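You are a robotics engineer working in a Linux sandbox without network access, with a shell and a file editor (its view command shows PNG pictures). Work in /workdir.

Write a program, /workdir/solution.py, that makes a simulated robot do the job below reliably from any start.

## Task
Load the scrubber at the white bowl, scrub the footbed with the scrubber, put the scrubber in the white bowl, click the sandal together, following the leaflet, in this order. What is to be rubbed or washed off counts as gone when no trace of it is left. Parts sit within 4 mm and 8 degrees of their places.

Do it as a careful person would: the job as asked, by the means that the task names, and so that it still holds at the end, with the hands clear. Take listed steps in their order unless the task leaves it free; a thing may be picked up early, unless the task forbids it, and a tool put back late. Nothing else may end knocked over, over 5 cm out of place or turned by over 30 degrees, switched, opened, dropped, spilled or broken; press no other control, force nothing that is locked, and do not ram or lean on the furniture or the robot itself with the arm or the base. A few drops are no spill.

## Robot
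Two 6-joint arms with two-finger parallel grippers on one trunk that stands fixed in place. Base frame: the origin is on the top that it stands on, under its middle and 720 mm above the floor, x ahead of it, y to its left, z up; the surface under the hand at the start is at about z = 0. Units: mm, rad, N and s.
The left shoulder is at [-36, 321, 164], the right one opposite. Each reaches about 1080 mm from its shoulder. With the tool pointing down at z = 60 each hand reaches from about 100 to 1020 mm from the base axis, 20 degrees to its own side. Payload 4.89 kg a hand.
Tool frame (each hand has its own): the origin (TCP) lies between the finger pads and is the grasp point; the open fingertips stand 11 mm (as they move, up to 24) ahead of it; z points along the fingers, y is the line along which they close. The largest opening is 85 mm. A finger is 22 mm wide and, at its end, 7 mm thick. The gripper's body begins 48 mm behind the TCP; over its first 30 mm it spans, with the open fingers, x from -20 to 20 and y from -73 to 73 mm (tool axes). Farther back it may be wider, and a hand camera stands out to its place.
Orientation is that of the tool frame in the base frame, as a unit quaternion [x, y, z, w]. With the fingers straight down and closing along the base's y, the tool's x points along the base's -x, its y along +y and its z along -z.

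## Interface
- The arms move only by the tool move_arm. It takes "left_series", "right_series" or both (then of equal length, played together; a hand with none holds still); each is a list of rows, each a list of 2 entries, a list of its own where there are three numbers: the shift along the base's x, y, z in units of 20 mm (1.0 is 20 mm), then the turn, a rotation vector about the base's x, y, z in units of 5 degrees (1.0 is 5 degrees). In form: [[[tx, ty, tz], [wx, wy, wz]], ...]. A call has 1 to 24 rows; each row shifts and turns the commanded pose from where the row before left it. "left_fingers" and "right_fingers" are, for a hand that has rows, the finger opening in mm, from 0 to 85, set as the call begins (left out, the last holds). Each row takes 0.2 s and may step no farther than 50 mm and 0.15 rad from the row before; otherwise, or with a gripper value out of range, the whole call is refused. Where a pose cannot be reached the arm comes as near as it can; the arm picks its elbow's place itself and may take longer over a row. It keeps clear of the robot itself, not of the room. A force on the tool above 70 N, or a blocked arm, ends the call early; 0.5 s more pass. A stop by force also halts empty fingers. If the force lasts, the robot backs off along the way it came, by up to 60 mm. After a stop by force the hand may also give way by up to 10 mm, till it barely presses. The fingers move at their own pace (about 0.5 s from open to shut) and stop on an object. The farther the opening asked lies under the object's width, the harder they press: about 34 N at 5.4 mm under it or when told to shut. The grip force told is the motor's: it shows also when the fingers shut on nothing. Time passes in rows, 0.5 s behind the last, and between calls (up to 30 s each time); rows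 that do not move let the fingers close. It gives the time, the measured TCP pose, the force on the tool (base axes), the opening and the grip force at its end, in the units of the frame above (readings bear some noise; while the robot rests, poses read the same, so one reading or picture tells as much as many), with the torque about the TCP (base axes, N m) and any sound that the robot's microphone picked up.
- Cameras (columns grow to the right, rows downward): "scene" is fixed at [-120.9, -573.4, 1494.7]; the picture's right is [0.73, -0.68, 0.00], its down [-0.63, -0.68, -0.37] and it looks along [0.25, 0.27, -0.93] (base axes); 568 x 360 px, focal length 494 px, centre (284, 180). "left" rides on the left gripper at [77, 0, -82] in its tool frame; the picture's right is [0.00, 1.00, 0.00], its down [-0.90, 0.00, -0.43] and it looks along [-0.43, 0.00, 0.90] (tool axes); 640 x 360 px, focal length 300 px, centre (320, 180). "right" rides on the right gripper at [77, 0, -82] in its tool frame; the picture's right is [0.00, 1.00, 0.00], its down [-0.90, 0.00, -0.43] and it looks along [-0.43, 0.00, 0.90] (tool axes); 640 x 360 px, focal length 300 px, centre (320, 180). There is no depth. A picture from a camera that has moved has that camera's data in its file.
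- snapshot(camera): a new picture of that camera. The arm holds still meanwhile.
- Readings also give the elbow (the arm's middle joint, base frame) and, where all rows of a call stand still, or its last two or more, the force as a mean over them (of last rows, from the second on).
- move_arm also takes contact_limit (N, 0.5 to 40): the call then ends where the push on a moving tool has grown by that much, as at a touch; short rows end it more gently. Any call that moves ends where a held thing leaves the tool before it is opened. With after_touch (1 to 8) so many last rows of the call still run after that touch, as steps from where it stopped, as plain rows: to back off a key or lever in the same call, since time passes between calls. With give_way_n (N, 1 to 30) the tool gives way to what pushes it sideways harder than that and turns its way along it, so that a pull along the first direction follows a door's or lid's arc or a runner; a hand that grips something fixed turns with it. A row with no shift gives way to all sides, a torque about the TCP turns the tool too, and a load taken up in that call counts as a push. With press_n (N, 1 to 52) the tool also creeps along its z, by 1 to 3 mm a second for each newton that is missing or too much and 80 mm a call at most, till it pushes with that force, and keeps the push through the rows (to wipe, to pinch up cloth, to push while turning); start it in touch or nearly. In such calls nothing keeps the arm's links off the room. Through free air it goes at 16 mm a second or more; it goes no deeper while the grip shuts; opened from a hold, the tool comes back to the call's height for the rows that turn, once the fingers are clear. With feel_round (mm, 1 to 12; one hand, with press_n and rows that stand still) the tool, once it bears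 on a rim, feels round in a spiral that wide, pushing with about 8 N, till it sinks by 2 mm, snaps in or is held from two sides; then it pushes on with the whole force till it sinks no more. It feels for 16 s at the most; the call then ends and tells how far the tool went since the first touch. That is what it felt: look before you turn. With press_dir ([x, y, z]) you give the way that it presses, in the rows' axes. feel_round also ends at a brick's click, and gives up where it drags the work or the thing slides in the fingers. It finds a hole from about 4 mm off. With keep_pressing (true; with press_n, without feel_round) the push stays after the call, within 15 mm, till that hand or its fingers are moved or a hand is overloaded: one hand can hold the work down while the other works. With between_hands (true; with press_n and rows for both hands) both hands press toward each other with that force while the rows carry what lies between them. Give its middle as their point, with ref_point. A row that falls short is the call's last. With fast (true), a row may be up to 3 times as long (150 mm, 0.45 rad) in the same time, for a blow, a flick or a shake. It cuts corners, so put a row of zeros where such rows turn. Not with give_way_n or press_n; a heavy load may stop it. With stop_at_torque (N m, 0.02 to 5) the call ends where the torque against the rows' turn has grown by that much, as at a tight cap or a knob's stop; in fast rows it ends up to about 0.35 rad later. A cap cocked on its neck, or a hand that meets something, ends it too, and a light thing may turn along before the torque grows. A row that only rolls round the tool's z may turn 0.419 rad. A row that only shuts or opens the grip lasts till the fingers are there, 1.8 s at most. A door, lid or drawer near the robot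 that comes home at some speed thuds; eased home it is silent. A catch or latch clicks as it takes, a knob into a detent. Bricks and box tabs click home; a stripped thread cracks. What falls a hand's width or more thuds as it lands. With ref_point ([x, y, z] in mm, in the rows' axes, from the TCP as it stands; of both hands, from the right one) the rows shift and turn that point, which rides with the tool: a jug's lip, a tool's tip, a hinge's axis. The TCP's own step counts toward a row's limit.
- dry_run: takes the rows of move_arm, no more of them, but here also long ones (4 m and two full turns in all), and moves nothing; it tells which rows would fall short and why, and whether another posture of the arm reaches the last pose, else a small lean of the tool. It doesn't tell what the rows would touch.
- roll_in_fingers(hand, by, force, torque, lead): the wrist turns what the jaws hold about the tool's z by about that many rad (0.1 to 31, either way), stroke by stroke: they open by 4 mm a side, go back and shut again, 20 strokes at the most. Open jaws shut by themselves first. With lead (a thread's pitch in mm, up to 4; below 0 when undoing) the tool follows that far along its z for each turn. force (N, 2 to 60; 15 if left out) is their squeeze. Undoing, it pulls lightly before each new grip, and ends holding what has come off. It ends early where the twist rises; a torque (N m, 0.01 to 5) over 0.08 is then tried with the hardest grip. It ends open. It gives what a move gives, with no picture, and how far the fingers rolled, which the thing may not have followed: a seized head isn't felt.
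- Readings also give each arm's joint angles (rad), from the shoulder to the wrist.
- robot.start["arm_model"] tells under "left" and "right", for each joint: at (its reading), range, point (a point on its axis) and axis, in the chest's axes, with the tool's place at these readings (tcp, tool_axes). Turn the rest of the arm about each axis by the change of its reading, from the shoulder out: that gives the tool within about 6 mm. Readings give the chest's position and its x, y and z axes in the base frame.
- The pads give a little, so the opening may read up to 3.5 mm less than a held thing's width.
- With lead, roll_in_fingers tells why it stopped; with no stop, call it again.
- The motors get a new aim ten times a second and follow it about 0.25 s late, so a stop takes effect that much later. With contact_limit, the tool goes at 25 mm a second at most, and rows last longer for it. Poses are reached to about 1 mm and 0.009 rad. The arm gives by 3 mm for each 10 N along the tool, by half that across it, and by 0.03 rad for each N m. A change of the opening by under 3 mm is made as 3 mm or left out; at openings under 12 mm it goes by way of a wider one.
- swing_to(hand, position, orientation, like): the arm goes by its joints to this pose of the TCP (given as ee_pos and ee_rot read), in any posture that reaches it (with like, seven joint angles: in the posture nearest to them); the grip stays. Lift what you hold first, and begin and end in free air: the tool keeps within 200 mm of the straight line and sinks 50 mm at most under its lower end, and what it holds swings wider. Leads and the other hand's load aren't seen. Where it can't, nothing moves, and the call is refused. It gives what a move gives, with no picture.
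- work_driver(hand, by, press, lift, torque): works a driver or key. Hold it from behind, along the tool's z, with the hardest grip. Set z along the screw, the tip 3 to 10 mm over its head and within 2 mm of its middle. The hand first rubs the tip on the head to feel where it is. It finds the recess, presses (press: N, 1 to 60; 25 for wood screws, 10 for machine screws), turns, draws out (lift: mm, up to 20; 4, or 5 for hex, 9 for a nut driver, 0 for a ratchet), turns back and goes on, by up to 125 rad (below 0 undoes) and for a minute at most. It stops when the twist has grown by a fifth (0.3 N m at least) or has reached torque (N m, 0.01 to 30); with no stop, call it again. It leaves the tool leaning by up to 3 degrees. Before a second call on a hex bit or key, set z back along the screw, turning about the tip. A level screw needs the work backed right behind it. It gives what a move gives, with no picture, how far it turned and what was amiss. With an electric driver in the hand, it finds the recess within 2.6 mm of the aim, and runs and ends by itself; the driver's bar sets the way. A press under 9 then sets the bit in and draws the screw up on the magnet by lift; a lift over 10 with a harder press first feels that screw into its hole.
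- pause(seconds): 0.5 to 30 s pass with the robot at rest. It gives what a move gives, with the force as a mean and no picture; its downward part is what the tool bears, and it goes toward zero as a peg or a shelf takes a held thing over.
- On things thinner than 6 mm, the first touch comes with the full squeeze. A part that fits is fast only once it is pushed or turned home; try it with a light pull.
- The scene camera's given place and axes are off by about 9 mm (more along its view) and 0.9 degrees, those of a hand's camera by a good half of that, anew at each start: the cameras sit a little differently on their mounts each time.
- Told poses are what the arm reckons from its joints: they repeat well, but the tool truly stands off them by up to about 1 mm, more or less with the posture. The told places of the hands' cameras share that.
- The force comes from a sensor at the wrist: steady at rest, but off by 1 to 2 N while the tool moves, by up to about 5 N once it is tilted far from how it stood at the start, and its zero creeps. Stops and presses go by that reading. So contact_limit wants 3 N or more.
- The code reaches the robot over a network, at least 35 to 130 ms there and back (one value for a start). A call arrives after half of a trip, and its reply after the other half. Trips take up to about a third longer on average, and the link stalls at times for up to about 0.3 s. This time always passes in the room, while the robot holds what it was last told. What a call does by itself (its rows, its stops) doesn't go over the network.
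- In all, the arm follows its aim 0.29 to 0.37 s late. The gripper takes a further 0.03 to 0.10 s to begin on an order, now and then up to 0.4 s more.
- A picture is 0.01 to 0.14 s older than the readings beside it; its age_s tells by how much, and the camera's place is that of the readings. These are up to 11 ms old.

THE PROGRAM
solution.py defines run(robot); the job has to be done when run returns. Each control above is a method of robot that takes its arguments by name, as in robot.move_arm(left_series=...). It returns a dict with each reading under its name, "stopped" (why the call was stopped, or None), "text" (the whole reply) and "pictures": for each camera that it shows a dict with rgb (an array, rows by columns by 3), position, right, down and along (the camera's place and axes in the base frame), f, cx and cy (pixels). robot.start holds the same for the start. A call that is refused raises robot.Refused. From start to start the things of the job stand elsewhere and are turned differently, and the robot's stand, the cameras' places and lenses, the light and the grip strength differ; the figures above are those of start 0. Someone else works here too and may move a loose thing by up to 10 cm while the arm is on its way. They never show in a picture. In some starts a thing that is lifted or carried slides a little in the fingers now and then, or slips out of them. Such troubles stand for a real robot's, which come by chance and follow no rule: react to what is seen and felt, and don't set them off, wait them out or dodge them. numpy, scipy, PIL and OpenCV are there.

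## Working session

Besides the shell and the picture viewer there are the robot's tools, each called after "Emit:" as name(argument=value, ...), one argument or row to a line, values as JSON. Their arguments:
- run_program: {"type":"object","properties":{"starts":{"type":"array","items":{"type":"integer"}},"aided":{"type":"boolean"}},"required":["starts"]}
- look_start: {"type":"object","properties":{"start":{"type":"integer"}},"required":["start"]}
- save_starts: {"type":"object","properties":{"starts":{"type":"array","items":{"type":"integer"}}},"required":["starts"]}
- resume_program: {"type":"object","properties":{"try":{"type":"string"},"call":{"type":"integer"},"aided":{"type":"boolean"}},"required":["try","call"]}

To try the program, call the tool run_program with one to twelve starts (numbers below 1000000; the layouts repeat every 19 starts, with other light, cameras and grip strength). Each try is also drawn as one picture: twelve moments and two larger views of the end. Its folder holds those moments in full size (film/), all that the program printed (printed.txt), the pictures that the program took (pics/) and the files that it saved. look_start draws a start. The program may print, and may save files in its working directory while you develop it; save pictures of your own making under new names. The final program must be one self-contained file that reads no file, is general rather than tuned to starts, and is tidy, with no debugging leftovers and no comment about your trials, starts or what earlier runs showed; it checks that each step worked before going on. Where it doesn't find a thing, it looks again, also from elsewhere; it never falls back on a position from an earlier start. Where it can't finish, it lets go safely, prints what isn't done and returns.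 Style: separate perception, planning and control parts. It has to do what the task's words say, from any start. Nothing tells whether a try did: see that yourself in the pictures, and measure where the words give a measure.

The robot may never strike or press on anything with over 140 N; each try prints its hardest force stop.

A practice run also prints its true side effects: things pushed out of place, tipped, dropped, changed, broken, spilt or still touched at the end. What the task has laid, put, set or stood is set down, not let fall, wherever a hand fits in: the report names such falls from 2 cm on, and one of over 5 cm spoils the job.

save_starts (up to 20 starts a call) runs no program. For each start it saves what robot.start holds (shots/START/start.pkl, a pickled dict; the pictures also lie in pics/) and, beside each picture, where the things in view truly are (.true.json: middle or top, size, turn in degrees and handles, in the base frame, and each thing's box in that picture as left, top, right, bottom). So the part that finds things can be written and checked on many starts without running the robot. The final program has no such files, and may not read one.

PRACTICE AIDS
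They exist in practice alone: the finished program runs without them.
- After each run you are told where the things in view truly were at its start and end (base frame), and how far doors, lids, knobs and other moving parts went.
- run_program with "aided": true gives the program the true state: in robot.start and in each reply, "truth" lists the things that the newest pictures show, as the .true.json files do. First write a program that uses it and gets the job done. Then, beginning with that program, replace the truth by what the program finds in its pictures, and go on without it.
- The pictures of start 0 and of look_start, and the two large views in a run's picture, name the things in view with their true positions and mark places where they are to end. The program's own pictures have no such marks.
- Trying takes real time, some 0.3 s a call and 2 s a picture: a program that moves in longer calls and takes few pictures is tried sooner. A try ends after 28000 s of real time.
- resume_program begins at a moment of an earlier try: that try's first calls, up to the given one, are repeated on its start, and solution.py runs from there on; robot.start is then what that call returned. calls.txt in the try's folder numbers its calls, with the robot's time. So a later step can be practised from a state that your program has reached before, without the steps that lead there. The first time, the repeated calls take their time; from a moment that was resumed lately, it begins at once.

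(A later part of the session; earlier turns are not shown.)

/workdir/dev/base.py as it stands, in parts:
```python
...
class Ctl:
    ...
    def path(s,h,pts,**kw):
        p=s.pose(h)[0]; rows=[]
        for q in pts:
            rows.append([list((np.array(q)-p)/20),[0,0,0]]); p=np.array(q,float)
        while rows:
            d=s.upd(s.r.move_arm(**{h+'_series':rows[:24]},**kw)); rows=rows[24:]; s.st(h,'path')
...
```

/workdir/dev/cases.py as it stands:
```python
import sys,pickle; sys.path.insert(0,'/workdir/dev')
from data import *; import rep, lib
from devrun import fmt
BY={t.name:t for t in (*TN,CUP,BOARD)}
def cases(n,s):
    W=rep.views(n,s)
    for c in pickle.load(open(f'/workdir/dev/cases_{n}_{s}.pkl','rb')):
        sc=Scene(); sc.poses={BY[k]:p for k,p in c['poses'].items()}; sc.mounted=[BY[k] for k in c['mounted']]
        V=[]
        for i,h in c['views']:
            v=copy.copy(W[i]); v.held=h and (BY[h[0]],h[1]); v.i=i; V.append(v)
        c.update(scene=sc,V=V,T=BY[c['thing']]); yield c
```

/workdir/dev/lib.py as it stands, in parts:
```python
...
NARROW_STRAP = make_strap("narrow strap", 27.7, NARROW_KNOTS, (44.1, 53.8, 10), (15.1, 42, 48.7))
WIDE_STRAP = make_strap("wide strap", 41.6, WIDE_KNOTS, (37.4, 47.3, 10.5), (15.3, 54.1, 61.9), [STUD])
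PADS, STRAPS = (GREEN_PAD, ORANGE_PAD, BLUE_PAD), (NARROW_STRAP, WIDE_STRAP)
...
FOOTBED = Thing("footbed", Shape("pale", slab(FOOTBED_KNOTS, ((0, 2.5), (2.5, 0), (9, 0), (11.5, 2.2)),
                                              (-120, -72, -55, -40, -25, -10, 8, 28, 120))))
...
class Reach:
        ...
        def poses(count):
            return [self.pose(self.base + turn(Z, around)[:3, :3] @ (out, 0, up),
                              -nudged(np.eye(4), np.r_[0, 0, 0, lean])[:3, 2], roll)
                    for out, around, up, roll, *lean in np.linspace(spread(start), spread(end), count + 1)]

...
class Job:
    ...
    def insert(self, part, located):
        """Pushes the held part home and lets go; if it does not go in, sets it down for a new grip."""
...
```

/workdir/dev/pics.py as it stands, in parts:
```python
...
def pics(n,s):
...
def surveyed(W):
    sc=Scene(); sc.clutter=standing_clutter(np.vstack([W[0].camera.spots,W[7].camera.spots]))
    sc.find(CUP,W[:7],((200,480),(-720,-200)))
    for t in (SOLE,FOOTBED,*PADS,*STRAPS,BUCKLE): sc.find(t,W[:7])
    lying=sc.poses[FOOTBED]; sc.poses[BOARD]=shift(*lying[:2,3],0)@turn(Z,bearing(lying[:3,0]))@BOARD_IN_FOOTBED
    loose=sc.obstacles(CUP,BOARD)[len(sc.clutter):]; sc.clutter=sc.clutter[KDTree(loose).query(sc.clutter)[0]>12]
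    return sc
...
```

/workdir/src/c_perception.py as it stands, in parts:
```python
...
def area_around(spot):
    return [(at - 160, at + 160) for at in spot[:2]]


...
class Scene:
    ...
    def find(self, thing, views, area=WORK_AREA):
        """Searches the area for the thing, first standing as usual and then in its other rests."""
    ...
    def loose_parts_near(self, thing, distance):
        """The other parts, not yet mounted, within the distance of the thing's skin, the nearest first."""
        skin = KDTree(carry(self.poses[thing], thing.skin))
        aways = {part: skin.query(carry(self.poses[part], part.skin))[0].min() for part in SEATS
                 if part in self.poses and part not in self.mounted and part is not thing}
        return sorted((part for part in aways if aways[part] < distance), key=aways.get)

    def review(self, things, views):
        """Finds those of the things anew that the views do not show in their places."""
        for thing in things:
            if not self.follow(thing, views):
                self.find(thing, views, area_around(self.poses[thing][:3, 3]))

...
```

Emit:
run_program(
  starts=[234,235,236,237,238,239,240,241,242,243,244,245],
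)

```text
start 234: the program ran to its end; ended at 557 s after 427 calls; force stops 0; side effects: none; picture: runs/032_start234/film.png
truly, at the start (base frame, mm): scrubber middle [237.0, 141.0, 43.0], turned -92.0 degrees; white bowl middle [286.0, 261.0, 30.0], turned 48.0 degrees; footbed middle [267.0, -356.0, 22.0], turned -90.0 degrees; black sandal sole middle [295.0, -46.0, 15.0], turned -90.0 degrees; blue heel pad middle [464.0, -467.0, 11.0], turned 90.0 degrees; orange arch pad middle [367.0, -473.0, 14.0], turned -147.0 degrees; green ball pad middle [452.0, -396.0, 14.0], turned 161.0 degrees; wide strap middle [436.0, -229.0, 28.0], turned -71.0 degrees; narrow strap middle [390.0, -310.0, 33.0], turned -90.0 degrees; silver buckle middle [348.0, -405.0, 13.0], turned -138.0 degrees; green screw cap middle [620.0, -610.0, 165.0], turned -90.0 degrees; white wipe middle [475.0, -91.0, 30.0], its own corners [[470.0, -13.0, 26.0], [408.0, -155.0, 2.0], [522.0, -179.0, 0.0], [494.0, -19.0, 24.0]], 58% lying open; sandal leaflet middle [590.0, -390.0, 120.0], turned -90.0 degrees; yellow tape roll middle [480.0, -48.0, 15.0], turned -50.0 degrees; black left sandal middle [642.0, -18.0, 40.0], turned 45.0 degrees; yellow hand brush middle [520.0, 62.0, 12.0], turned -73.0 degrees
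truly, at the end (base frame, mm): scrubber middle [286.0, 260.0, 48.0], turned -37.0 degrees; white bowl middle [286.0, 261.0, 30.0], turned 48.0 degrees; footbed middle [296.0, -46.0, 28.0], turned -90.0 degrees; bowl top [286.0, 261.0, 5.0], turned 48.0 degrees; black sandal sole middle [296.0, -46.0, 15.0], turned -90.0 degrees; wide strap middle [296.0, -42.0, 56.0], turned -90.0 degrees; narrow strap middle [296.0, -102.0, 47.0], turned -90.0 degrees; silver buckle middle [296.0, -42.0, 90.0], turned -90.0 degrees; steel pump dish middle [630.0, 242.0, 95.0], slid to -0.0 (shut 0.0, open 6.0)
truly, parts that move: steel pump dish slides from 0 (shut) to 6 (open) mm: -0 at the start, -0 to -0 on the way, -0 at the end
Done: look round
Done: load the scrubber and scrub the footbed
Done: put the scrubber in the white bowl
Done: put the green pad in
Done: put the orange pad in
Done: put the blue pad in
Done: put the footbed in
The narrow strap is not where it was.
Done: put the narrow strap in
Done: put the wide strap in
Done: put the buckle in
Done: look the sandal over
The job is done.

start 235: the program ran to its end; ended at 745 s after 526 calls; force stops 0; side effects: none; picture: runs/032_start235/film.png
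truly, at the start (base frame, mm): white bowl middle [345.0, 284.0, 30.0], turned 106.0 degrees; footbed middle [229.0, -369.0, 22.0], turned -89.0 degrees; bowl top [345.0, 284.0, 5.0], turned 106.0 degrees; black sandal sole middle [307.0, -61.0, 15.0], turned -86.0 degrees; blue heel pad middle [386.0, -475.0, 14.0], turned -89.0 degrees; orange arch pad middle [319.0, -461.0, 14.0], turned -89.0 degrees; green ball pad middle [382.0, -400.0, 14.0], turned -89.0 degrees; wide strap middle [350.0, -270.0, 29.0], turned 78.0 degrees; narrow strap middle [351.0, -321.0, 33.0], turned -89.0 degrees; silver buckle middle [314.0, -386.0, 13.0], turned -89.0 degrees; white wipe middle [475.0, -91.0, 30.0], its own corners [[470.0, -13.0, 26.0], [408.0, -155.0, 2.0], [522.0, -179.0, 0.0], [494.0, -19.0, 24.0]], 58% lying open; black left sandal middle [642.0, -18.0, 40.0], turned 45.0 degrees; yellow tape roll middle [480.0, -48.0, 15.0], turned -50.0 degrees; horsehair polish brush middle [300.0, -880.0, 19.0], turned -78.0 degrees; yellow hand brush middle [520.0, 62.0, 12.0], turned -73.0 degrees; steel dish for used swabs middle [300.0, -700.0, 9.0], turned -2.0 degrees
truly, at the end (base frame, mm): scrubber middle [345.0, 283.0, 48.0], turned -33.0 degrees; white bowl middle [345.0, 284.0, 30.0], turned 106.0 degrees; footbed middle [307.0, -59.0, 28.0], turned -86.0 degrees; bowl top [345.0, 284.0, 5.0], turned 106.0 degrees; black sandal sole middle [307.0, -59.0, 15.0], turned -86.0 degrees; wide strap middle [307.0, -55.0, 56.0], turned -86.0 degrees; narrow strap middle [311.0, -115.0, 47.0], turned -86.0 degrees; silver buckle middle [307.0, -55.0, 90.0], turned -87.0 degrees; steel pump dish middle [630.0, 242.0, 95.0], slid to -0.0 (shut 0.0, open 6.0)
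truly, parts that move: steel pump dish slides from 0 (shut) to 6 (open) mm: -0 at the start, -0 to -0 on the way, -0 at the end
Done: look round
Done: load the scrubber and scrub the footbed
Done: put the scrubber in the white bowl
Done: put the green pad in
Done: put the orange pad in
Done: put the blue pad in
Done: put the footbed in
Setback: the wide strap slipped out of the fingers
Setback: the narrow strap slipped out of the fingers
Done: put the narrow strap in
Done: put the wide strap in
Done: put the buckle in
Done: look the sandal over
The job is done.

start 236: the program ran to its end; ended at 552 s after 370 calls; force stops 0; side effects: none; picture: runs/032_start236/film.png
truly, at the start (base frame, mm): scrubber middle [242.0, 155.0, 43.0], turned -89.0 degrees; white bowl middle [355.0, 314.0, 30.0], turned -91.0 degrees; footbed middle [279.0, -344.0, 22.0], turned -89.0 degrees; black sandal sole middle [261.0, -103.0, 15.0], turned 0.0 degrees; blue heel pad middle [465.0, -456.0, 14.0], turned -88.0 degrees; orange arch pad middle [370.0, -437.0, 14.0], turned -89.0 degrees; green ball pad middle [451.0, -367.0, 14.0], turned -172.0 degrees; wide strap middle [400.0, -221.0, 42.0], turned -89.0 degrees; narrow strap middle [401.0, -296.0, 33.0], turned -89.0 degrees; silver buckle middle [365.0, -362.0, 13.0], turned -89.0 degrees; green screw cap middle [620.0, -610.0, 165.0], turned -90.0 degrees; blue screw cap middle [630.0, -720.0, 145.0], turned -90.0 degrees; shoe soap bottle middle [620.0, -610.0, 85.0], turned -90.0 degrees; sandal leaflet middle [590.0, -390.0, 120.0], turned -90.0 degrees; white wipe middle [475.0, -91.0, 30.0], its own corners [[470.0, -13.0, 26.0], [408.0, -155.0, 2.0], [522.0, -179.0, 0.0], [494.0,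 -19.0, 24.0]], 58% lying open; yellow tape roll middle [480.0, -48.0, 15.0], turned -50.0 degrees
truly, at the end (base frame, mm): scrubber middle [354.0, 312.0, 48.0], turned -54.0 degrees; white bowl middle [355.0, 314.0, 30.0], turned -91.0 degrees; footbed middle [261.0, -103.0, 28.0], turned 0.0 degrees; bowl top [355.0, 314.0, 5.0], turned -91.0 degrees; black sandal sole middle [262.0, -103.0, 15.0], turned 0.0 degrees; wide strap middle [257.0, -103.0, 56.0], turned 0.0 degrees; narrow strap middle [317.0, -103.0, 47.0], turned 0.0 degrees; silver buckle middle [257.0, -103.0, 90.0], turned 0.0 degrees; steel pump dish middle [630.0, 242.0, 95.0], slid to -0.0 (shut 0.0, open 6.0)
truly, parts that move: stain remover spray trigger turns from 0 (shut) to 20 (open) degrees: -0 at the start, -0 to -0 on the way, -0 at the end; steel pump dish slides from 0 (shut) to 6 (open) mm: -0 at the start, -0 to -0 on the way, -0 at the end
Done: look round
Done: load the scrubber and scrub the footbed
Done: put the scrubber in the white bowl
Done: put the green pad in
Done: put the orange pad in
Done: put the blue pad in
Done: put the footbed in
Done: put the narrow strap in
Done: put the wide strap in
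Done: put the buckle in
Done: look the sandal over
The job is done.

start 237: the program ran to its end; ended at 587 s after 403 calls; force stops 0; side effects: none; picture: runs/032_start237/film.png
truly, at the start (base frame, mm): white bowl middle [252.0, 289.0, 30.0], turned -171.0 degrees; footbed middle [267.0, -356.0, 22.0], turned -90.0 degrees; bowl top [252.0, 289.0, 5.0], turned -171.0 degrees; black sandal sole middle [216.0, -106.0, 15.0], turned 9.0 degrees; blue heel pad middle [433.0, -511.0, 11.0], turned 47.0 degrees; orange arch pad middle [355.0, -479.0, 14.0], turned 170.0 degrees; green ball pad middle [420.0, -390.0, 14.0], turned -90.0 degrees; wide strap middle [390.0, -235.0, 42.0], turned -90.0 degrees; narrow strap middle [390.0, -310.0, 33.0], turned -90.0 degrees; silver buckle middle [353.0, -420.0, 13.0], turned -16.0 degrees; cream brush cup middle [310.0, -570.0, 48.0], turned -90.0 degrees; white wipe middle [475.0, -91.0, 30.0], its own corners [[470.0, -13.0, 26.0], [408.0, -155.0, 2.0], [522.0, -179.0, 0.0], [494.0, -19.0, 24.0]], 58% lying open; yellow tape roll middle [480.0, -48.0, 15.0], turned -50.0 degrees; black left sandal middle [642.0, -18.0, 40.0], turned 45.0 degrees; yellow hand brush middle [520.0, 62.0, 12.0], turned -73.0 degrees; green screw cap middle [620.0, -610.0, 165.0], turned -90.0 degrees
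truly, at the end (base frame, mm): scrubber middle [252.0, 288.0, 48.0], turned -22.0 degrees; white bowl middle [252.0, 289.0, 30.0], turned -171.0 degrees; footbed middle [216.0, -104.0, 28.0], turned 9.0 degrees; bowl top [252.0, 289.0, 5.0], turned -171.0 degrees; black sandal sole middle [217.0, -105.0, 15.0], turned 8.0 degrees; wide strap middle [212.0, -105.0, 56.0], turned 8.0 degrees; narrow strap middle [271.0, -96.0, 47.0], turned 8.0 degrees; silver buckle middle [212.0, -105.0, 90.0], turned 8.0 degrees
truly, parts that move: steel pump dish slides from 0 (shut) to 6 (open) mm: -0 at the start, -0 to -0 on the way, -0 at the end
Done: look round
Done: load the scrubber and scrub the footbed
Done: put the scrubber in the white bowl
Done: put the green pad in
Done: put the orange pad in
Done: put the blue pad in
Done: put the footbed in
Done: put the narrow strap in
Done: put the wide strap in
Setback: the fingers did not close on the buckle
Done: put the buckle in
Done: look the sandal over
The job is done.

start 238: the program ran to its end; ended at 724 s after 470 calls; force stops 0; side effects: none; picture: runs/032_start238/film.png
truly, at the start (base frame, mm): scrubber middle [234.0, 104.0, 43.0], turned -87.0 degrees; white bowl middle [285.0, 231.0, 30.0], turned -79.0 degrees; footbed middle [245.0, -398.0, 22.0], turned -93.0 degrees; black sandal sole middle [316.0, -93.0, 15.0], turned 93.0 degrees; blue heel pad middle [404.0, -555.0, 13.0], turned -55.0 degrees; orange arch pad middle [328.0, -496.0, 14.0], turned -93.0 degrees; green ball pad middle [396.0, -440.0, 14.0], turned -93.0 degrees; wide strap middle [415.0, -290.0, 29.0], turned 59.0 degrees; narrow strap middle [370.0, -358.0, 33.0], turned -93.0 degrees; silver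 buckle middle [329.0, -421.0, 13.0], turned -93.0 degrees; white wipe middle [475.0, -141.0, 30.0], its own corners [[470.0, -63.0, 26.0], [408.0, -205.0, 2.0], [522.0, -229.0, 0.0], [494.0, -69.0, 24.0]], 58% lying open; yellow tape roll middle [480.0, -98.0, 15.0], turned -50.0 degrees; black left sandal middle [642.0, -68.0, 40.0], turned 45.0 degrees; yellow hand brush middle [520.0, 12.0, 12.0], turned -73.0 degrees; steel pump dish middle [630.0, 192.0, 95.0], slid to -0.0 (shut 0.0, open 6.0); pale blue toothbrush middle [415.0, 41.0, 7.0], turned 95.0 degrees
truly, at the end (base frame, mm): scrubber middle [284.0, 231.0, 48.0], turned -31.0 degrees; white bowl middle [285.0, 231.0, 30.0], turned -79.0 degrees; footbed middle [317.0, -93.0, 28.0], turned 93.0 degrees; bowl top [285.0, 231.0, 5.0], turned -79.0 degrees; black sandal sole middle [317.0, -93.0, 15.0], turned 93.0 degrees; wide strap middle [317.0, -97.0, 56.0], turned -87.0 degrees; narrow strap middle [314.0, -37.0, 47.0], turned -87.0 degrees; silver buckle middle [317.0, -97.0, 90.0], turned -87.0 degrees
truly, parts that move: steel pump dish slides from 0 (shut) to 6 (open) mm: -0 at the start, -0 to -0 on the way, -0 at the end
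Done: look round
Setback: the left arm fell short
Setback: the left arm fell short
Done: load the scrubber and scrub the footbed
Done: put the scrubber in the white bowl
Done: put the green pad in
Done: put the orange pad in
Done: put the blue pad in
Done: put the footbed in
Done: put the narrow strap in
Done: put the wide strap in
Done: put the buckle in
Done: look the sandal over
The job is done.

start 239: the program ran to its end; ended at 768 s after 519 calls; force stops 0; side effects: none; picture: runs/032_start239/film.png
truly, at the start (base frame, mm): scrubber middle [241.0, 89.0, 43.0], turned -76.0 degrees; white bowl middle [256.0, 211.0, 30.0], turned 163.0 degrees; footbed middle [267.0, -406.0, 22.0], turned -90.0 degrees; black sandal sole middle [221.0, -83.0, 15.0], turned -44.0 degrees; blue heel pad middle [386.0, -563.0, 10.0], turned 108.0 degrees; orange arch pad middle [361.0, -489.0, 14.0], turned -80.0 degrees; green ball pad middle [458.0, -435.0, 13.0], turned 178.0 degrees; wide strap middle [400.0, -262.0, 29.0], turned 86.0 degrees; narrow strap middle [390.0, -360.0, 33.0], turned -90.0 degrees; silver buckle middle [352.0, -425.0, 13.0], turned -90.0 degrees; white wipe middle [475.0, -141.0, 30.0], its own corners [[470.0, -63.0, 26.0], [408.0, -205.0, 2.0], [522.0, -229.0, 0.0], [494.0, -69.0, 24.0]], 58% lying open; yellow tape roll middle [480.0, -98.0, 15.0], turned -50.0 degrees; pale blue toothbrush middle [415.0, 41.0, 7.0], turned 95.0 degrees; yellow hand brush middle [520.0, 12.0, 12.0], turned -73.0 degrees; horsehair polish brush middle [300.0, -930.0, 19.0], turned -78.0 degrees; steel dish for used swabs middle [300.0, -750.0, 9.0], turned -2.0 degrees
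truly, at the end (base frame, mm): scrubber middle [255.0, 210.0, 48.0], turned -30.0 degrees; white bowl middle [256.0, 211.0, 30.0], turned 163.0 degrees; footbed middle [221.0, -80.0, 28.0], turned -43.0 degrees; bowl top [256.0, 211.0, 5.0], turned 163.0 degrees; black sandal sole middle [221.0, -81.0, 15.0], turned -43.0 degrees; wide strap middle [218.0, -77.0, 56.0], turned 136.0 degrees; narrow strap middle [262.0, -119.0, 47.0], turned -44.0 degrees; silver buckle middle [218.0, -77.0, 90.0], turned -44.0 degrees
truly, parts that move: steel pump dish slides from 0 (shut) to 6 (open) mm: -0 at the start, -0 to -0 on the way, -0 at the end
Done: look round
Done: load the scrubber and scrub the footbed
Done: put the scrubber in the white bowl
Done: put the green pad in
Done: put the orange pad in
Setback: the right arm fell short
Setback: the fingers did not close on the blue pad
Done: put the blue pad in
Done: put the footbed in
Done: put the narrow strap in
Setback: the wide strap slipped out of the fingers
Done: put the wide strap in
Done: put the buckle in
Done: look the sandal over
The job is done.

start 240: the program ran to its end; ended at 596 s after 439 calls; force stops 0; side effects: none; picture: runs/032_start240/film.png
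truly, at the start (base frame, mm): scrubber middle [245.0, 77.0, 43.0], turned -83.0 degrees; white bowl middle [288.0, 230.0, 30.0], turned -149.0 degrees; footbed middle [281.0, -382.0, 22.0], turned -93.0 degrees; black sandal sole middle [236.0, -85.0, 15.0], turned 157.0 degrees; blue heel pad middle [378.0, -565.0, 6.0], turned 180.0 degrees; orange arch pad middle [438.0, -395.0, 14.0], turned 146.0 degrees; green ball pad middle [436.0, -470.0, 14.0], turned 22.0 degrees; wide strap middle [409.0, -267.0, 42.0], turned -93.0 degrees; narrow strap middle [406.0, -342.0, 33.0], turned -93.0 degrees; silver buckle middle [365.0, -405.0, 13.0], turned -93.0 degrees; white wipe middle [475.0, -141.0, 30.0], its own corners [[470.0, -63.0, 26.0], [408.0, -205.0, 2.0], [522.0, -229.0, 0.0], [494.0, -69.0, 24.0]], 58% lying open; yellow tape roll middle [480.0, -98.0, 15.0], turned -50.0 degrees; yellow hand brush middle [520.0, 12.0, 12.0], turned -73.0 degrees; cream brush cup middle [310.0, -620.0, 48.0], turned -90.0 degrees; stain remover spray trigger middle [620.0, -891.0, 180.0], turned to -0.0 degrees (shut 0.0, open 20.0); steel dish for used swabs middle [300.0, -750.0, 9.0], turned -2.0 degrees
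truly, at the end (base frame, mm): scrubber middle [288.0, 229.0, 48.0], turned -15.0 degrees; white bowl middle [288.0, 230.0, 30.0], turned -149.0 degrees; footbed middle [238.0, -86.0, 28.0], turned 156.0 degrees; bowl top [288.0, 230.0, 5.0], turned -149.0 degrees; black sandal sole middle [237.0, -86.0, 15.0], turned 156.0 degrees; wide strap middle [241.0, -88.0, 56.0], turned -24.0 degrees; narrow strap middle [186.0, -63.0, 47.0], turned -24.0 degrees; silver buckle middle [241.0, -88.0, 90.0], turned -24.0 degrees; steel pump dish middle [630.0, 192.0, 95.0], slid to -0.0 (shut 0.0, open 6.0)
truly, parts that move: stain remover spray trigger turns from 0 (shut) to 20 (open) degrees: -0 at the start, -0 to -0 on the way, -0 at the end; steel pump dish slides from 0 (shut) to 6 (open) mm: -0 at the start, -0 to -0 on the way, -0 at the end
Done: look round
Done: load the scrubber and scrub the footbed
Done: put the scrubber in the white bowl
Done: put the green pad in
Done: put the orange pad in
Done: put the blue pad in
Done: put the footbed in
Done: put the narrow strap in
Done: put the wide strap in
Setback: the buckle did not go home
Done: put the buckle in
Done: look the sandal over
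The job is done.

start 241: the program ran to its end; ended at 575 s after 388 calls; force stops 0; side effects: none; picture: runs/032_start241/film.png
truly, at the start (base frame, mm): scrubber middle [232.0, 57.0, 43.0], turned -98.0 degrees; white bowl middle [366.0, 184.0, 30.0], turned -78.0 degrees; footbed middle [291.0, -456.0, 22.0], turned -89.0 degrees; bowl top [366.0, 184.0, 5.0], turned -78.0 degrees; black sandal sole middle [218.0, -146.0, 15.0], turned -79.0 degrees; blue heel pad middle [380.0, -592.0, 14.0], turned 179.0 degrees; orange arch pad middle [384.0, -520.0, 14.0], turned -7.0 degrees; green ball pad middle [445.0, -488.0, 14.0], turned -89.0 degrees; wide strap middle [412.0, -334.0, 42.0], turned -89.0 degrees; narrow strap middle [414.0, -409.0, 33.0], turned -89.0 degrees; silver buckle middle [377.0, -474.0, 13.0], turned -89.0 degrees; horsehair polish brush middle [300.0, -980.0, 19.0], turned -78.0 degrees; pale blue toothbrush middle [415.0, -9.0, 7.0], turned 95.0 degrees; white wipe middle [475.0, -191.0, 30.0], its own corners [[470.0, -113.0, 26.0], [408.0, -255.0, 2.0], [522.0, -279.0, 0.0], [494.0, -119.0, 24.0]], 58% lying open; yellow tape roll middle [480.0, -148.0, 15.0], turned -50.0 degrees; yellow hand brush middle [520.0, -38.0, 12.0], turned -73.0 degrees
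truly, at the end (base frame, mm): scrubber middle [366.0, 185.0, 48.0], turned -78.0 degrees; white bowl middle [366.0, 184.0, 30.0], turned -78.0 degrees; footbed middle [220.0, -144.0, 28.0], turned -79.0 degrees; bowl top [366.0, 184.0, 5.0], turned -78.0 degrees; black sandal sole middle [220.0, -144.0, 15.0], turned -79.0 degrees; wide strap middle [220.0, -140.0, 56.0], turned -79.0 degrees; narrow strap middle [231.0, -199.0, 47.0], turned -79.0 degrees; silver buckle middle [220.0, -140.0, 90.0], turned -78.0 degrees
truly, parts that move: steel pump dish slides from 0 (shut) to 6 (open) mm: -0 at the start, -0 to -0 on the way, -0 at the end
Done: look round
Done: load the scrubber and scrub the footbed
Done: put the scrubber in the white bowl
Done: put the green pad in
Setback: the orange pad slipped out of the fingers
Done: put the orange pad in
Done: put the blue pad in
Done: put the footbed in
Done: put the narrow strap in
Done: put the wide strap in
Done: put the buckle in
Done: look the sandal over
The job is done.

start 242: the program ran to its end; ended at 713 s after 491 calls; force stops 0; side effects: none; picture: runs/032_start242/film.png
truly, at the start (base frame, mm): scrubber middle [258.0, 137.0, 43.0], turned -74.0 degrees; white bowl middle [302.0, 305.0, 30.0], turned 47.0 degrees; footbed middle [256.0, -329.0, 22.0], turned -90.0 degrees; bowl top [302.0, 305.0, 5.0], turned 47.0 degrees; black sandal sole middle [230.0, 9.0, 15.0], turned 16.0 degrees; blue heel pad middle [432.0, -421.0, 14.0], turned -124.0 degrees; orange arch pad middle [451.0, -512.0, 6.0], turned 108.0 degrees; green ball pad middle [409.0, -364.0, 14.0], turned -90.0 degrees; wide strap middle [380.0, -209.0, 42.0], turned -90.0 degrees; narrow strap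 middle [380.0, -284.0, 33.0], turned -90.0 degrees; silver buckle middle [341.0, -349.0, 13.0], turned -90.0 degrees; green screw cap middle [620.0, -610.0, 165.0], turned -90.0 degrees; white wipe middle [475.0, -91.0, 30.0], its own corners [[470.0, -13.0, 26.0], [408.0, -155.0, 1.0], [522.0, -179.0, 0.0], [494.0, -19.0, 24.0]], 58% lying open; blue screw cap middle [630.0, -720.0, 145.0], turned -90.0 degrees; yellow tape roll middle [480.0, -48.0, 15.0], turned -50.0 degrees; shoe soap bottle middle [620.0, -610.0, 85.0], turned -90.0 degrees
truly, at the end (base frame, mm): scrubber middle [302.0, 304.0, 48.0], turned -21.0 degrees; white bowl middle [302.0, 305.0, 30.0], turned 47.0 degrees; footbed middle [228.0, 9.0, 28.0], turned 16.0 degrees; bowl top [302.0, 305.0, 5.0], turned 47.0 degrees; black sandal sole middle [228.0, 9.0, 15.0], turned 16.0 degrees; wide strap middle [380.0, -209.0, 42.0], turned -90.0 degrees; narrow strap middle [383.0, -253.0, 33.0], turned -87.0 degrees; silver buckle middle [342.0, -348.0, 13.0], turned -90.0 degrees; steel pump dish middle [630.0, 242.0, 95.0], slid to -0.0 (shut 0.0, open 6.0)
truly, parts that move: stain remover spray trigger turns from 0 (shut) to 20 (open) degrees: -0 at the start, -0 to -0 on the way, -0 at the end; steel pump dish slides from 0 (shut) to 6 (open) mm: -0 at the start, -0 to -0 on the way, -0 at the end
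Done: look round
Done: load the scrubber and scrub the footbed
Done: put the scrubber in the white bowl
Done: put the green pad in
Done: put the orange pad in
Done: put the blue pad in
Done: put the footbed in
The narrow strap is not where it was.
Setback: the fingers did not close on the narrow strap
Setback: the fingers did not close on the narrow strap
Setback: the fingers did not close on the narrow strap
Setback: the fingers did not close on the narrow strap
Setback: the fingers did not close on the narrow strap
Setback: the fingers did not close on the narrow strap
Setback: the fingers did not close on the narrow strap
Setback: the fingers did not close on the narrow strap
Giving up: Unfinished('a step keeps failing')
Not done: put the narrow strap in; put the wide strap in; put the buckle in; look the sandal over

start 243: the program ran to its end; ended at 610 s after 389 calls; force stops 0; side effects: none; picture: runs/032_start243/film.png
truly, at the start (base frame, mm): scrubber middle [254.0, 110.0, 43.0], turned -78.0 degrees; white bowl middle [342.0, 269.0, 30.0], turned -129.0 degrees; footbed middle [270.0, -350.0, 22.0], turned -95.0 degrees; bowl top [342.0, 269.0, 5.0], turned -129.0 degrees; black sandal sole middle [231.0, -78.0, 15.0], turned -164.0 degrees; blue heel pad middle [423.0, -490.0, 14.0], turned -141.0 degrees; orange arch pad middle [350.0, -452.0, 14.0], turned -95.0 degrees; green ball pad middle [420.0, -397.0, 14.0], turned -95.0 degrees; wide strap middle [403.0, -240.0, 42.0], turned -95.0 degrees; narrow strap middle [392.0, -330.0, 22.0], turned 75.0 degrees; silver buckle middle [351.0, -393.0, 13.0], turned -134.0 degrees; horsehair polish brush middle [300.0, -880.0, 19.0], turned -78.0 degrees; steel dish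 for used swabs middle [300.0, -700.0, 9.0], turned -2.0 degrees; nail brush middle [450.0, -750.0, 17.0], turned -20.0 degrees; stain remover spray trigger middle [620.0, -841.0, 180.0], turned to -0.0 degrees (shut 0.0, open 20.0); polish tin lid middle [440.0, -880.0, 18.0], turned -90.0 degrees
truly, at the end (base frame, mm): scrubber middle [341.0, 268.0, 48.0], turned -34.0 degrees; white bowl middle [342.0, 269.0, 30.0], turned -129.0 degrees; footbed middle [232.0, -79.0, 28.0], turned -164.0 degrees; bowl top [342.0, 269.0, 5.0], turned -129.0 degrees; black sandal sole middle [231.0, -79.0, 15.0], turned -164.0 degrees; wide strap middle [236.0, -78.0, 56.0], turned -164.0 degrees; narrow strap middle [178.0, -94.0, 47.0], turned -164.0 degrees; silver buckle middle [236.0, -78.0, 90.0], turned -164.0 degrees; steel pump dish middle [630.0, 242.0, 95.0], slid to -0.0 (shut 0.0, open 6.0)
truly, parts that move: stain remover spray trigger turns from 0 (shut) to 20 (open) degrees: -0 at the start, -0 to -0 on the way, -0 at the end; steel pump dish slides from 0 (shut) to 6 (open) mm: -0 at the start, -0 to -0 on the way, -0 at the end
Done: look round
Done: load the scrubber and scrub the footbed
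Done: put the scrubber in the white bowl
Done: put the green pad in
Done: put the orange pad in
Done: put the blue pad in
Done: put the footbed in
Done: put the narrow strap in
Done: put the wide strap in
Done: put the buckle in
Done: look the sandal over
The job is done.

start 244: the program ran to its end; ended at 513 s after 368 calls; force stops 0; side effects: none; picture: runs/032_start244/film.png
truly, at the start (base frame, mm): white bowl middle [327.0, 277.0, 30.0], turned 89.0 degrees; footbed middle [265.0, -352.0, 22.0], turned -86.0 degrees; bowl top [327.0, 277.0, 5.0], turned 89.0 degrees; black sandal sole middle [304.0, -39.0, 15.0], turned -87.0 degrees; blue heel pad middle [427.0, -451.0, 14.0], turned -86.0 degrees; orange arch pad middle [356.0, -429.0, 14.0], turned -74.0 degrees; green ball pad middle [458.0, -371.0, 13.0], turned 52.0 degrees; wide strap middle [379.0, -223.0, 42.0], turned -86.0 degrees; narrow strap middle [384.0, -298.0, 33.0], turned -86.0 degrees; silver buckle middle [351.0, -366.0, 13.0], turned -86.0 degrees; yellow hand brush middle [520.0, 62.0, 12.0], turned -73.0 degrees; black left sandal middle [642.0, -18.0, 40.0], turned 45.0 degrees; white wipe middle [475.0, -91.0, 30.0], its own corners [[470.0, -13.0, 26.0], [408.0, -155.0, 2.0], [522.0, -179.0, 0.0], [494.0, -19.0, 24.0]], 58% lying open; yellow tape roll middle [480.0, -48.0, 15.0], turned -50.0 degrees; steel pump dish middle [630.0, 242.0, 95.0], slid to -0.0 (shut 0.0, open 6.0); steel pump collar middle [630.0, 242.0, 48.0], turned -81.0 degrees
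truly, at the end (base frame, mm): scrubber middle [327.0, 276.0, 48.0], turned -48.0 degrees; white bowl middle [327.0, 277.0, 30.0], turned 89.0 degrees; footbed middle [304.0, -37.0, 28.0], turned -88.0 degrees; bowl top [327.0, 277.0, 5.0], turned 89.0 degrees; black sandal sole middle [304.0, -38.0, 15.0], turned -87.0 degrees; wide strap middle [304.0, -33.0, 56.0], turned -88.0 degrees; narrow strap middle [307.0, -93.0, 47.0], turned -88.0 degrees; silver buckle middle [304.0, -33.0, 90.0], turned -88.0 degrees; steel pump dish middle [630.0, 242.0, 95.0], slid to -0.0 (shut 0.0, open 6.0)
truly, parts that move: steel pump dish slides from 0 (shut) to 6 (open) mm: -0 at the start, -0 to -0 on the way, -0 at the end; stain remover spray trigger turns from 0 (shut) to 20 (open) degrees: -0 at the start, -0 to -0 on the way, -0 at the end
Done: look round
Done: load the scrubber and scrub the footbed
Done: put the scrubber in the white bowl
Done: put the green pad in
Done: put the orange pad in
Done: put the blue pad in
Done: put the footbed in
Done: put the narrow strap in
Done: put the wide strap in
Done: put the buckle in
Done: look the sandal over
The job is done.

start 245: the program ran to its end; ended at 518 s after 372 calls; force stops 0; side effects: none; picture: runs/032_start245/film.png
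truly, at the start (base frame, mm): scrubber middle [252.0, 142.0, 43.0], turned -90.0 degrees; white bowl middle [305.0, 304.0, 30.0], turned -68.0 degrees; footbed middle [276.0, -346.0, 22.0], turned -89.0 degrees; bowl top [305.0, 304.0, 5.0], turned -68.0 degrees; black sandal sole middle [230.0, -41.0, 15.0], turned -83.0 degrees; blue heel pad middle [453.0, -484.0, 14.0], turned -34.0 degrees; orange arch pad middle [366.0, -439.0, 14.0], turned -89.0 degrees; green ball pad middle [444.0, -408.0, 14.0], turned -155.0 degrees; wide strap middle [398.0, -223.0, 42.0], turned -89.0 degrees; narrow strap middle [399.0, -298.0, 33.0], turned -89.0 degrees; silver buckle middle [362.0, -364.0, 13.0], turned -89.0 degrees; cream brush cup middle [310.0, -570.0, 48.0], turned -90.0 degrees; green screw cap middle [620.0, -610.0, 165.0], turned -90.0 degrees; sandal leaflet middle [590.0, -390.0, 120.0], turned -90.0 degrees; sponge middle [450.0, -610.0, 16.0]; sandal board middle [344.0, -344.0, 11.0], turned -89.0 degrees
truly, at the end (base frame, mm): scrubber middle [304.0, 303.0, 48.0], turned -46.0 degrees; white bowl middle [305.0, 304.0, 30.0], turned -68.0 degrees; footbed middle [231.0, -38.0, 28.0], turned -83.0 degrees; bowl top [305.0, 304.0, 5.0], turned -68.0 degrees; black sandal sole middle [231.0, -38.0, 15.0], turned -83.0 degrees; wide strap middle [230.0, -34.0, 56.0], turned -83.0 degrees; narrow strap middle [238.0, -93.0, 47.0], turned -83.0 degrees; silver buckle middle [230.0, -34.0, 90.0], turned -83.0 degrees; steel pump dish middle [630.0, 242.0, 95.0], slid to -0.0 (shut 0.0, open 6.0)
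truly, parts that move: steel pump dish slides from 0 (shut) to 6 (open) mm: -0 at the start, -0 to -0 on the way, -0 at the end
Done: look round
Done: load the scrubber and scrub the footbed
Done: put the scrubber in the white bowl
Done: put the green pad in
Done: put the orange pad in
Done: put the blue pad in
Done: put the footbed in
Done: put the narrow strap in
Done: put the wide strap in
Done: put the buckle in
Done: look the sandal over
The job is done.
```

```bash
cd /workdir && ls runs/032_start242/pics | grep png | tail -64 | tr '\n' ' '; cat dev/mont.py; cat dev/devrun.py | head -80; cat dev/stub.py
```

```text
209_right.png 213_right.png 219_right.png 224_right.png 232_right.png 238_right.png 241_right.png 244_right.png 250_right.png 255_right.png 263_right.png 271_left.png 274_left.png 277_left.png 284_left.png 288_left.png 295_left.png 303_right.png 306_right.png 309_right.png 313_right.png 318_right.png 322_right.png 326_right.png 331_right.png 340_right.png 344_right.png 348_right.png 352_right.png 358_right.png 366_right.png 370_right.png 375_right.png 379_right.png 384_right.png 394_right.png 398_right.png 402_right.png 406_right.png 411_right.png 420_right.png 424_right.png 428_right.png 432_right.png 438_right.png 446_right.png 450_right.png 454_right.png 458_right.png 464_right.png 472_right.png 476_right.png 480_right.png 484_right.png 490_right.png 499_right.png 503_right.png 507_right.png 511_right.png 517_right.png 525_right.png 529_right.png 533_right.png 537_right.png import sys,cv2,numpy as np
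def mont(files,out,cols=2,scale=1.0):
    ims=[cv2.imread(f) if isinstance(f,str) else f for f in files]
    ims=[cv2.resize(i,None,fx=scale,fy=scale,interpolation=cv2.INTER_CUBIC if scale>1 else cv2.INTER_AREA) if scale!=1 else i for i in ims]
    h=max(i.shape[0] for i in ims); w=max(i.shape[1] for i in ims)
    rows=(len(ims)+cols-1)//cols
    M=np.zeros((rows*h,cols*w,3),np.uint8)
    for k,i in enumerate(ims):
        M[k//cols*h:k//cols*h+i.shape[0],k%cols*w:k%cols*w+i.shape[1]]=i
    cv2.imwrite(out,M)
if __name__=='__main__':
    mont(sys.argv[4:],sys.argv[1],int(sys.argv[2]),float(sys.argv[3]))
"""development wrapper: records all replies and traces"""
import sys,pickle,time,traceback,builtins
sys.path.insert(0,'/workdir/dev')
import numpy as np, lib, rep
class DevCap(BaseException): pass
class Rec:
    def __init__(s,robot): s.r=robot; s.start=robot.start; s.Refused=robot.Refused; s.log=[]; s.truth={}; s.n=0; s.pics=0; s.note(robot.start)
    def note(s,d):
        for t in d.get('truth',[]) or []: s.truth[t['name']]=t
    def __getattr__(s,name):
        def f(**k):
            d=getattr(s.r,name)(**k); s.log.append((name,k,d)); s.note(d); s.n+=1; s.pics+=name=='snapshot'
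            if name=='move_arm' and (d['stopped'] or 'heard' in d['text'] or 'short' in d['text']):
                out('   ~',[l[:110] for l in d['text'].split('\n') if l.startswith(('stopped','heard')) or 'short' in l])
            return d
        return f
def fmt(a):
    if isinstance(a,lib.Fit): return f'[sup {a.support:.2f} n{a.seen} {fmt(a.pose)}'+(f' sq{a.squash:.2f}]' if abs(a.squash)>.002 else ']')
    if isinstance(a,lib.View): return 'view'
    if isinstance(a,np.ndarray) and a.shape==(4,4): return '('+' '.join(f'{x:.1f}' for x in a[:3,3])+' | '+' '.join(f'{x:.1f}' for x in lib.Rotation.from_matrix(a[:3,:3]).as_euler('xyz',degrees=True))+')'
    if isinstance(a,np.ndarray): return str(a.round(1).tolist())
    if isinstance(a,float): return f'{a:.1f}'
    return str(a)
REC=None; F=None
def out(*w):
    F.write(f'{REC.n:3d}/{REC.pics-1:<3d} '+' '.join(fmt(a) for a in w)+'\n'); F.flush()
def hook(rec,f):
    global REC,F
    REC,F=rec,f
    lib.trace=out
    def pr(*w):
        if str(w[0]).startswith('Giving'): out(traceback.format_exc())
        out('PRINT',*w)
        if str(w[0]).startswith('Setback'):
            import cfg; rec.sb=rec.__dict__.get('sb',0)+1
            if rec.sb>cfg.MAXSB: builtins.print(*w); raise DevCap('dev cap')
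        if not str(w[0]).startswith('Done'): builtins.print(*w)
    lib.print=pr
    o=lib.is_clear
    for name in('find','follow'):
        def wrap(fn,name=name):
            def g(self,thing,*a,**k):
                seen=[]; lib.is_clear=lambda fit,s:(seen.append(fit),o(fit,s))[1]
                before=self.poses.get(thing); t=time.process_time()
                try: r=fn(self,thing,*a,**k)
                finally: lib.is_clear=o
                out(name,thing.name,r,seen[-1],'' if before is None else 'moved %.1f %.1f'%lib.gap(before,seen[-1].pose)); return r
            return g
        setattr(lib.Scene,name,wrap(getattr(lib.Scene,name)))
def run(robot,main=None):
    if not {'left','right'}<=set(robot.start.get('pictures') or {}):
        st=dict(rep.load(22,132)[0]); st.update(robot.start); st['pictures']={h:robot.snapshot(camera=h)['pictures'][h] for h in('left','right')}
        robot.start.update(st)
    rec=Rec(robot); hook(rec,open('log.txt','w')); t=time.time()
    import cfg
    import os
    faults=[]
    for i,(skip,fl) in enumerate(getattr(cfg,'QUEUE',[])):
        if len(cfg.STARTS)>i and np.abs(np.subtract(rep.load(22,cfg.STARTS[i])[0]['pictures']['scene']['position'],robot.start['pictures']['scene']['position'])).max()>.01: continue
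        try: os.mkdir(f'/workdir/dev/queue/{i}')
        except FileExistsError: continue
        cfg.SKIP=skip; faults=list(fl); print('FAULTS',fl); out('FAULTS',skip,fl); break
    call=lib.Arm.call; count={}
    def faulty(self,poses,fingers=None,**o):
        T=self.load
        if T and not o:
            far=lib.gap(self.pose,poses[-1])[0]>100
            for f in faults:
                if f[0]!=T.name: continue
                if f[1]=='lift' and len(poses)==1 or f[1] in('mid','end') and far:
                    count[f]=count.get(f,0)+1
                    if count[f]<f[2]: continue
                    faults.remove(f); out('INJECT',f)
                    if far: call(self,poses[:len(poses)//2+1] if f[1]=='mid' else poses)
                    self.load=None; call(self,[self.pose]*4,self.grip.width+14); self.load=T
                    return call(self,[self.pose]*4,self.grip.width-7.5)
        return call(self,poses,fingers,**o)
    lib.Arm.call=faulty
    steps=lib.Job.steps
    lib.Job.steps=lambda self:[s for s in steps(self) if not any(w in s[0] for w in cfg.SKIP)]
import sys
sys.path.insert(0,'/workdir/dev')
import devrun
def run(robot): devrun.run(robot)
```

View /workdir/runs/032_start242/film.png

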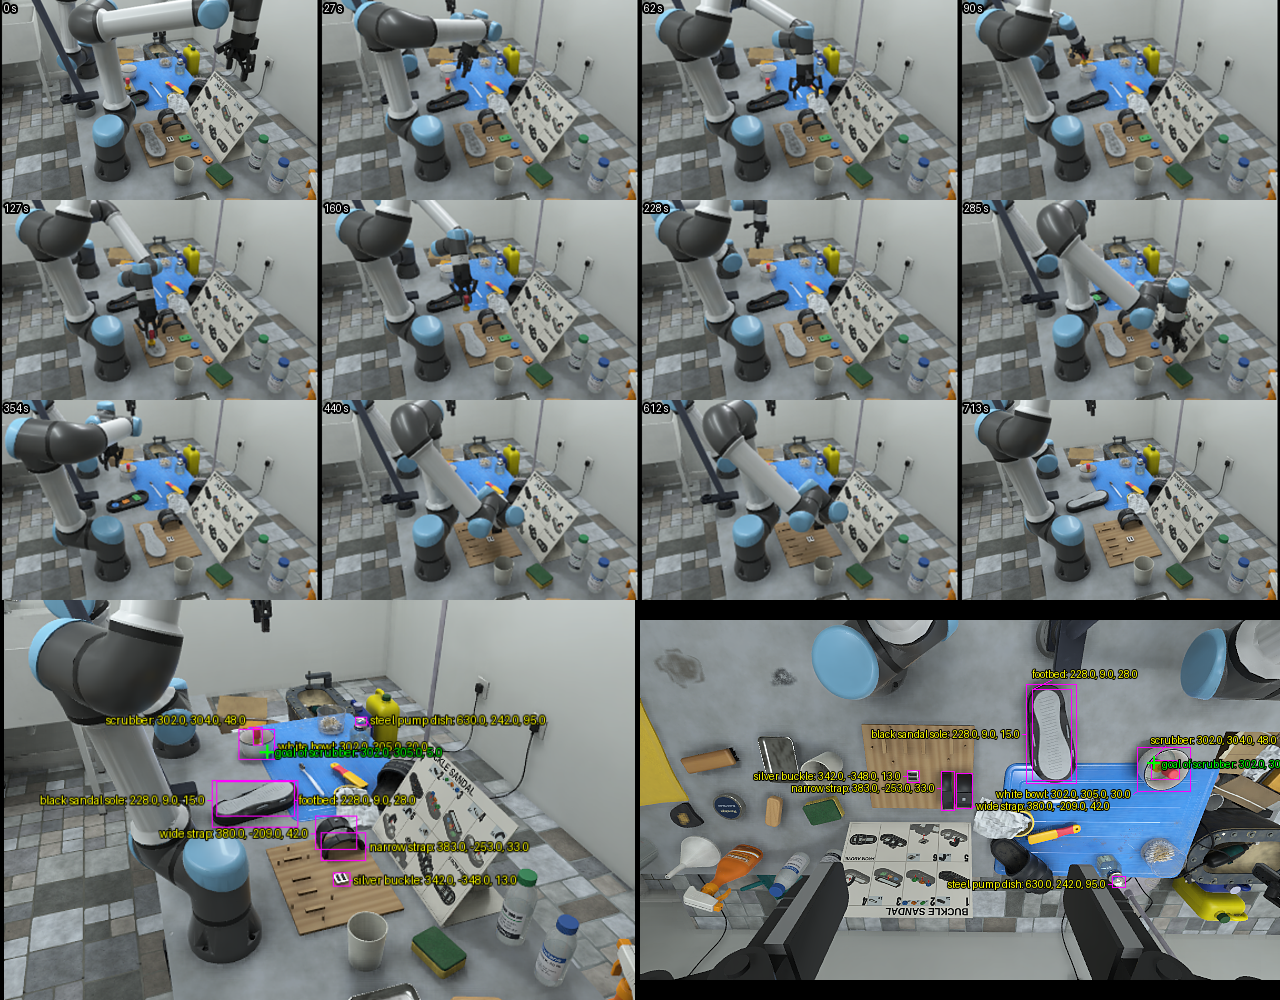

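```bash
cd /workdir && python3 dev/mont.py v/m.png 3 0.66 runs/032_start242/pics/{309,313,318,322,326,331,340,344,348,352,358,384}_right.png && cat > dev/x3.py <<'E'
import sys; sys.path.insert(0,'/workdir/dev')
from pics import *
W=pics(32,242); sc=surveyed(W); V={w.call:w for w in W}
pickle.dump((W,sc.poses[WIDE_STRAP],sc.poses[NARROW_STRAP]),open('/tmp/w242.pkl','wb'))
for t in STRAPS: print(t.name,fmt(sc.poses[t]))
for c in (309,331,358,384,411,438,464,490,517): print(c,fmt(V[c].tool))
sc.poses.pop(FOOTBED)
for t in PADS: sc.poses.pop(t)
for grp in ((313,318,322,326),(340,344,348,352),(366,370,375,379)):
    vs=[V[c] for c in grp]
    print(sc.find(NARROW_STRAP,vs,area_around(sc.poses[NARROW_STRAP][:3,3])),fmt(sc.poses[NARROW_STRAP]))
    near=sc.loose_parts_near(NARROW_STRAP,130); print([p.name for p in near])
    sc.review(near,vs); print('wide',fmt(sc.poses[WIDE_STRAP]))
E
python3 dev/x3.py
```

```text
narrow strap (379.4 -283.3 7.4 | 0.1 -0.3 89.8)
wide strap (379.7 -208.6 8.7 | 0.0 0.0 89.7)
309 (378.9 -283.6 128.5 | 179.4 0.0 179.7)
331 (342.6 -307.2 101.0 | -168.0 -48.8 84.1)
358 (430.0 -301.9 99.6 | 170.1 -48.5 100.4)
384 (343.0 -305.0 101.7 | 168.4 47.4 -95.7)
411 (341.8 -305.5 101.1 | -168.5 -47.8 84.6)
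438 (431.5 -301.3 99.0 | 170.4 -48.3 100.3)
464 (342.1 -306.5 101.2 | -168.4 -48.3 84.2)
490 (431.6 -300.5 100.9 | 170.7 -48.3 99.9)
517 (341.9 -306.0 101.1 | -168.6 -48.4 84.7)
True (382.6 -253.3 8.1 | 0.4 -1.0 92.9)
['wide strap', 'buckle']
wide (379.6 -208.9 8.8 | 0.0 -0.0 89.6)
True (382.6 -253.4 7.7 | 0.5 -0.6 92.8)
['wide strap', 'buckle']
wide (379.7 -208.6 8.5 | 0.0 0.0 89.6)
True (382.6 -253.3 7.9 | 1.2 -0.3 93.1)
['wide strap', 'buckle']
wide (379.7 -208.5 8.6 | 0.0 0.0 89.7)
```

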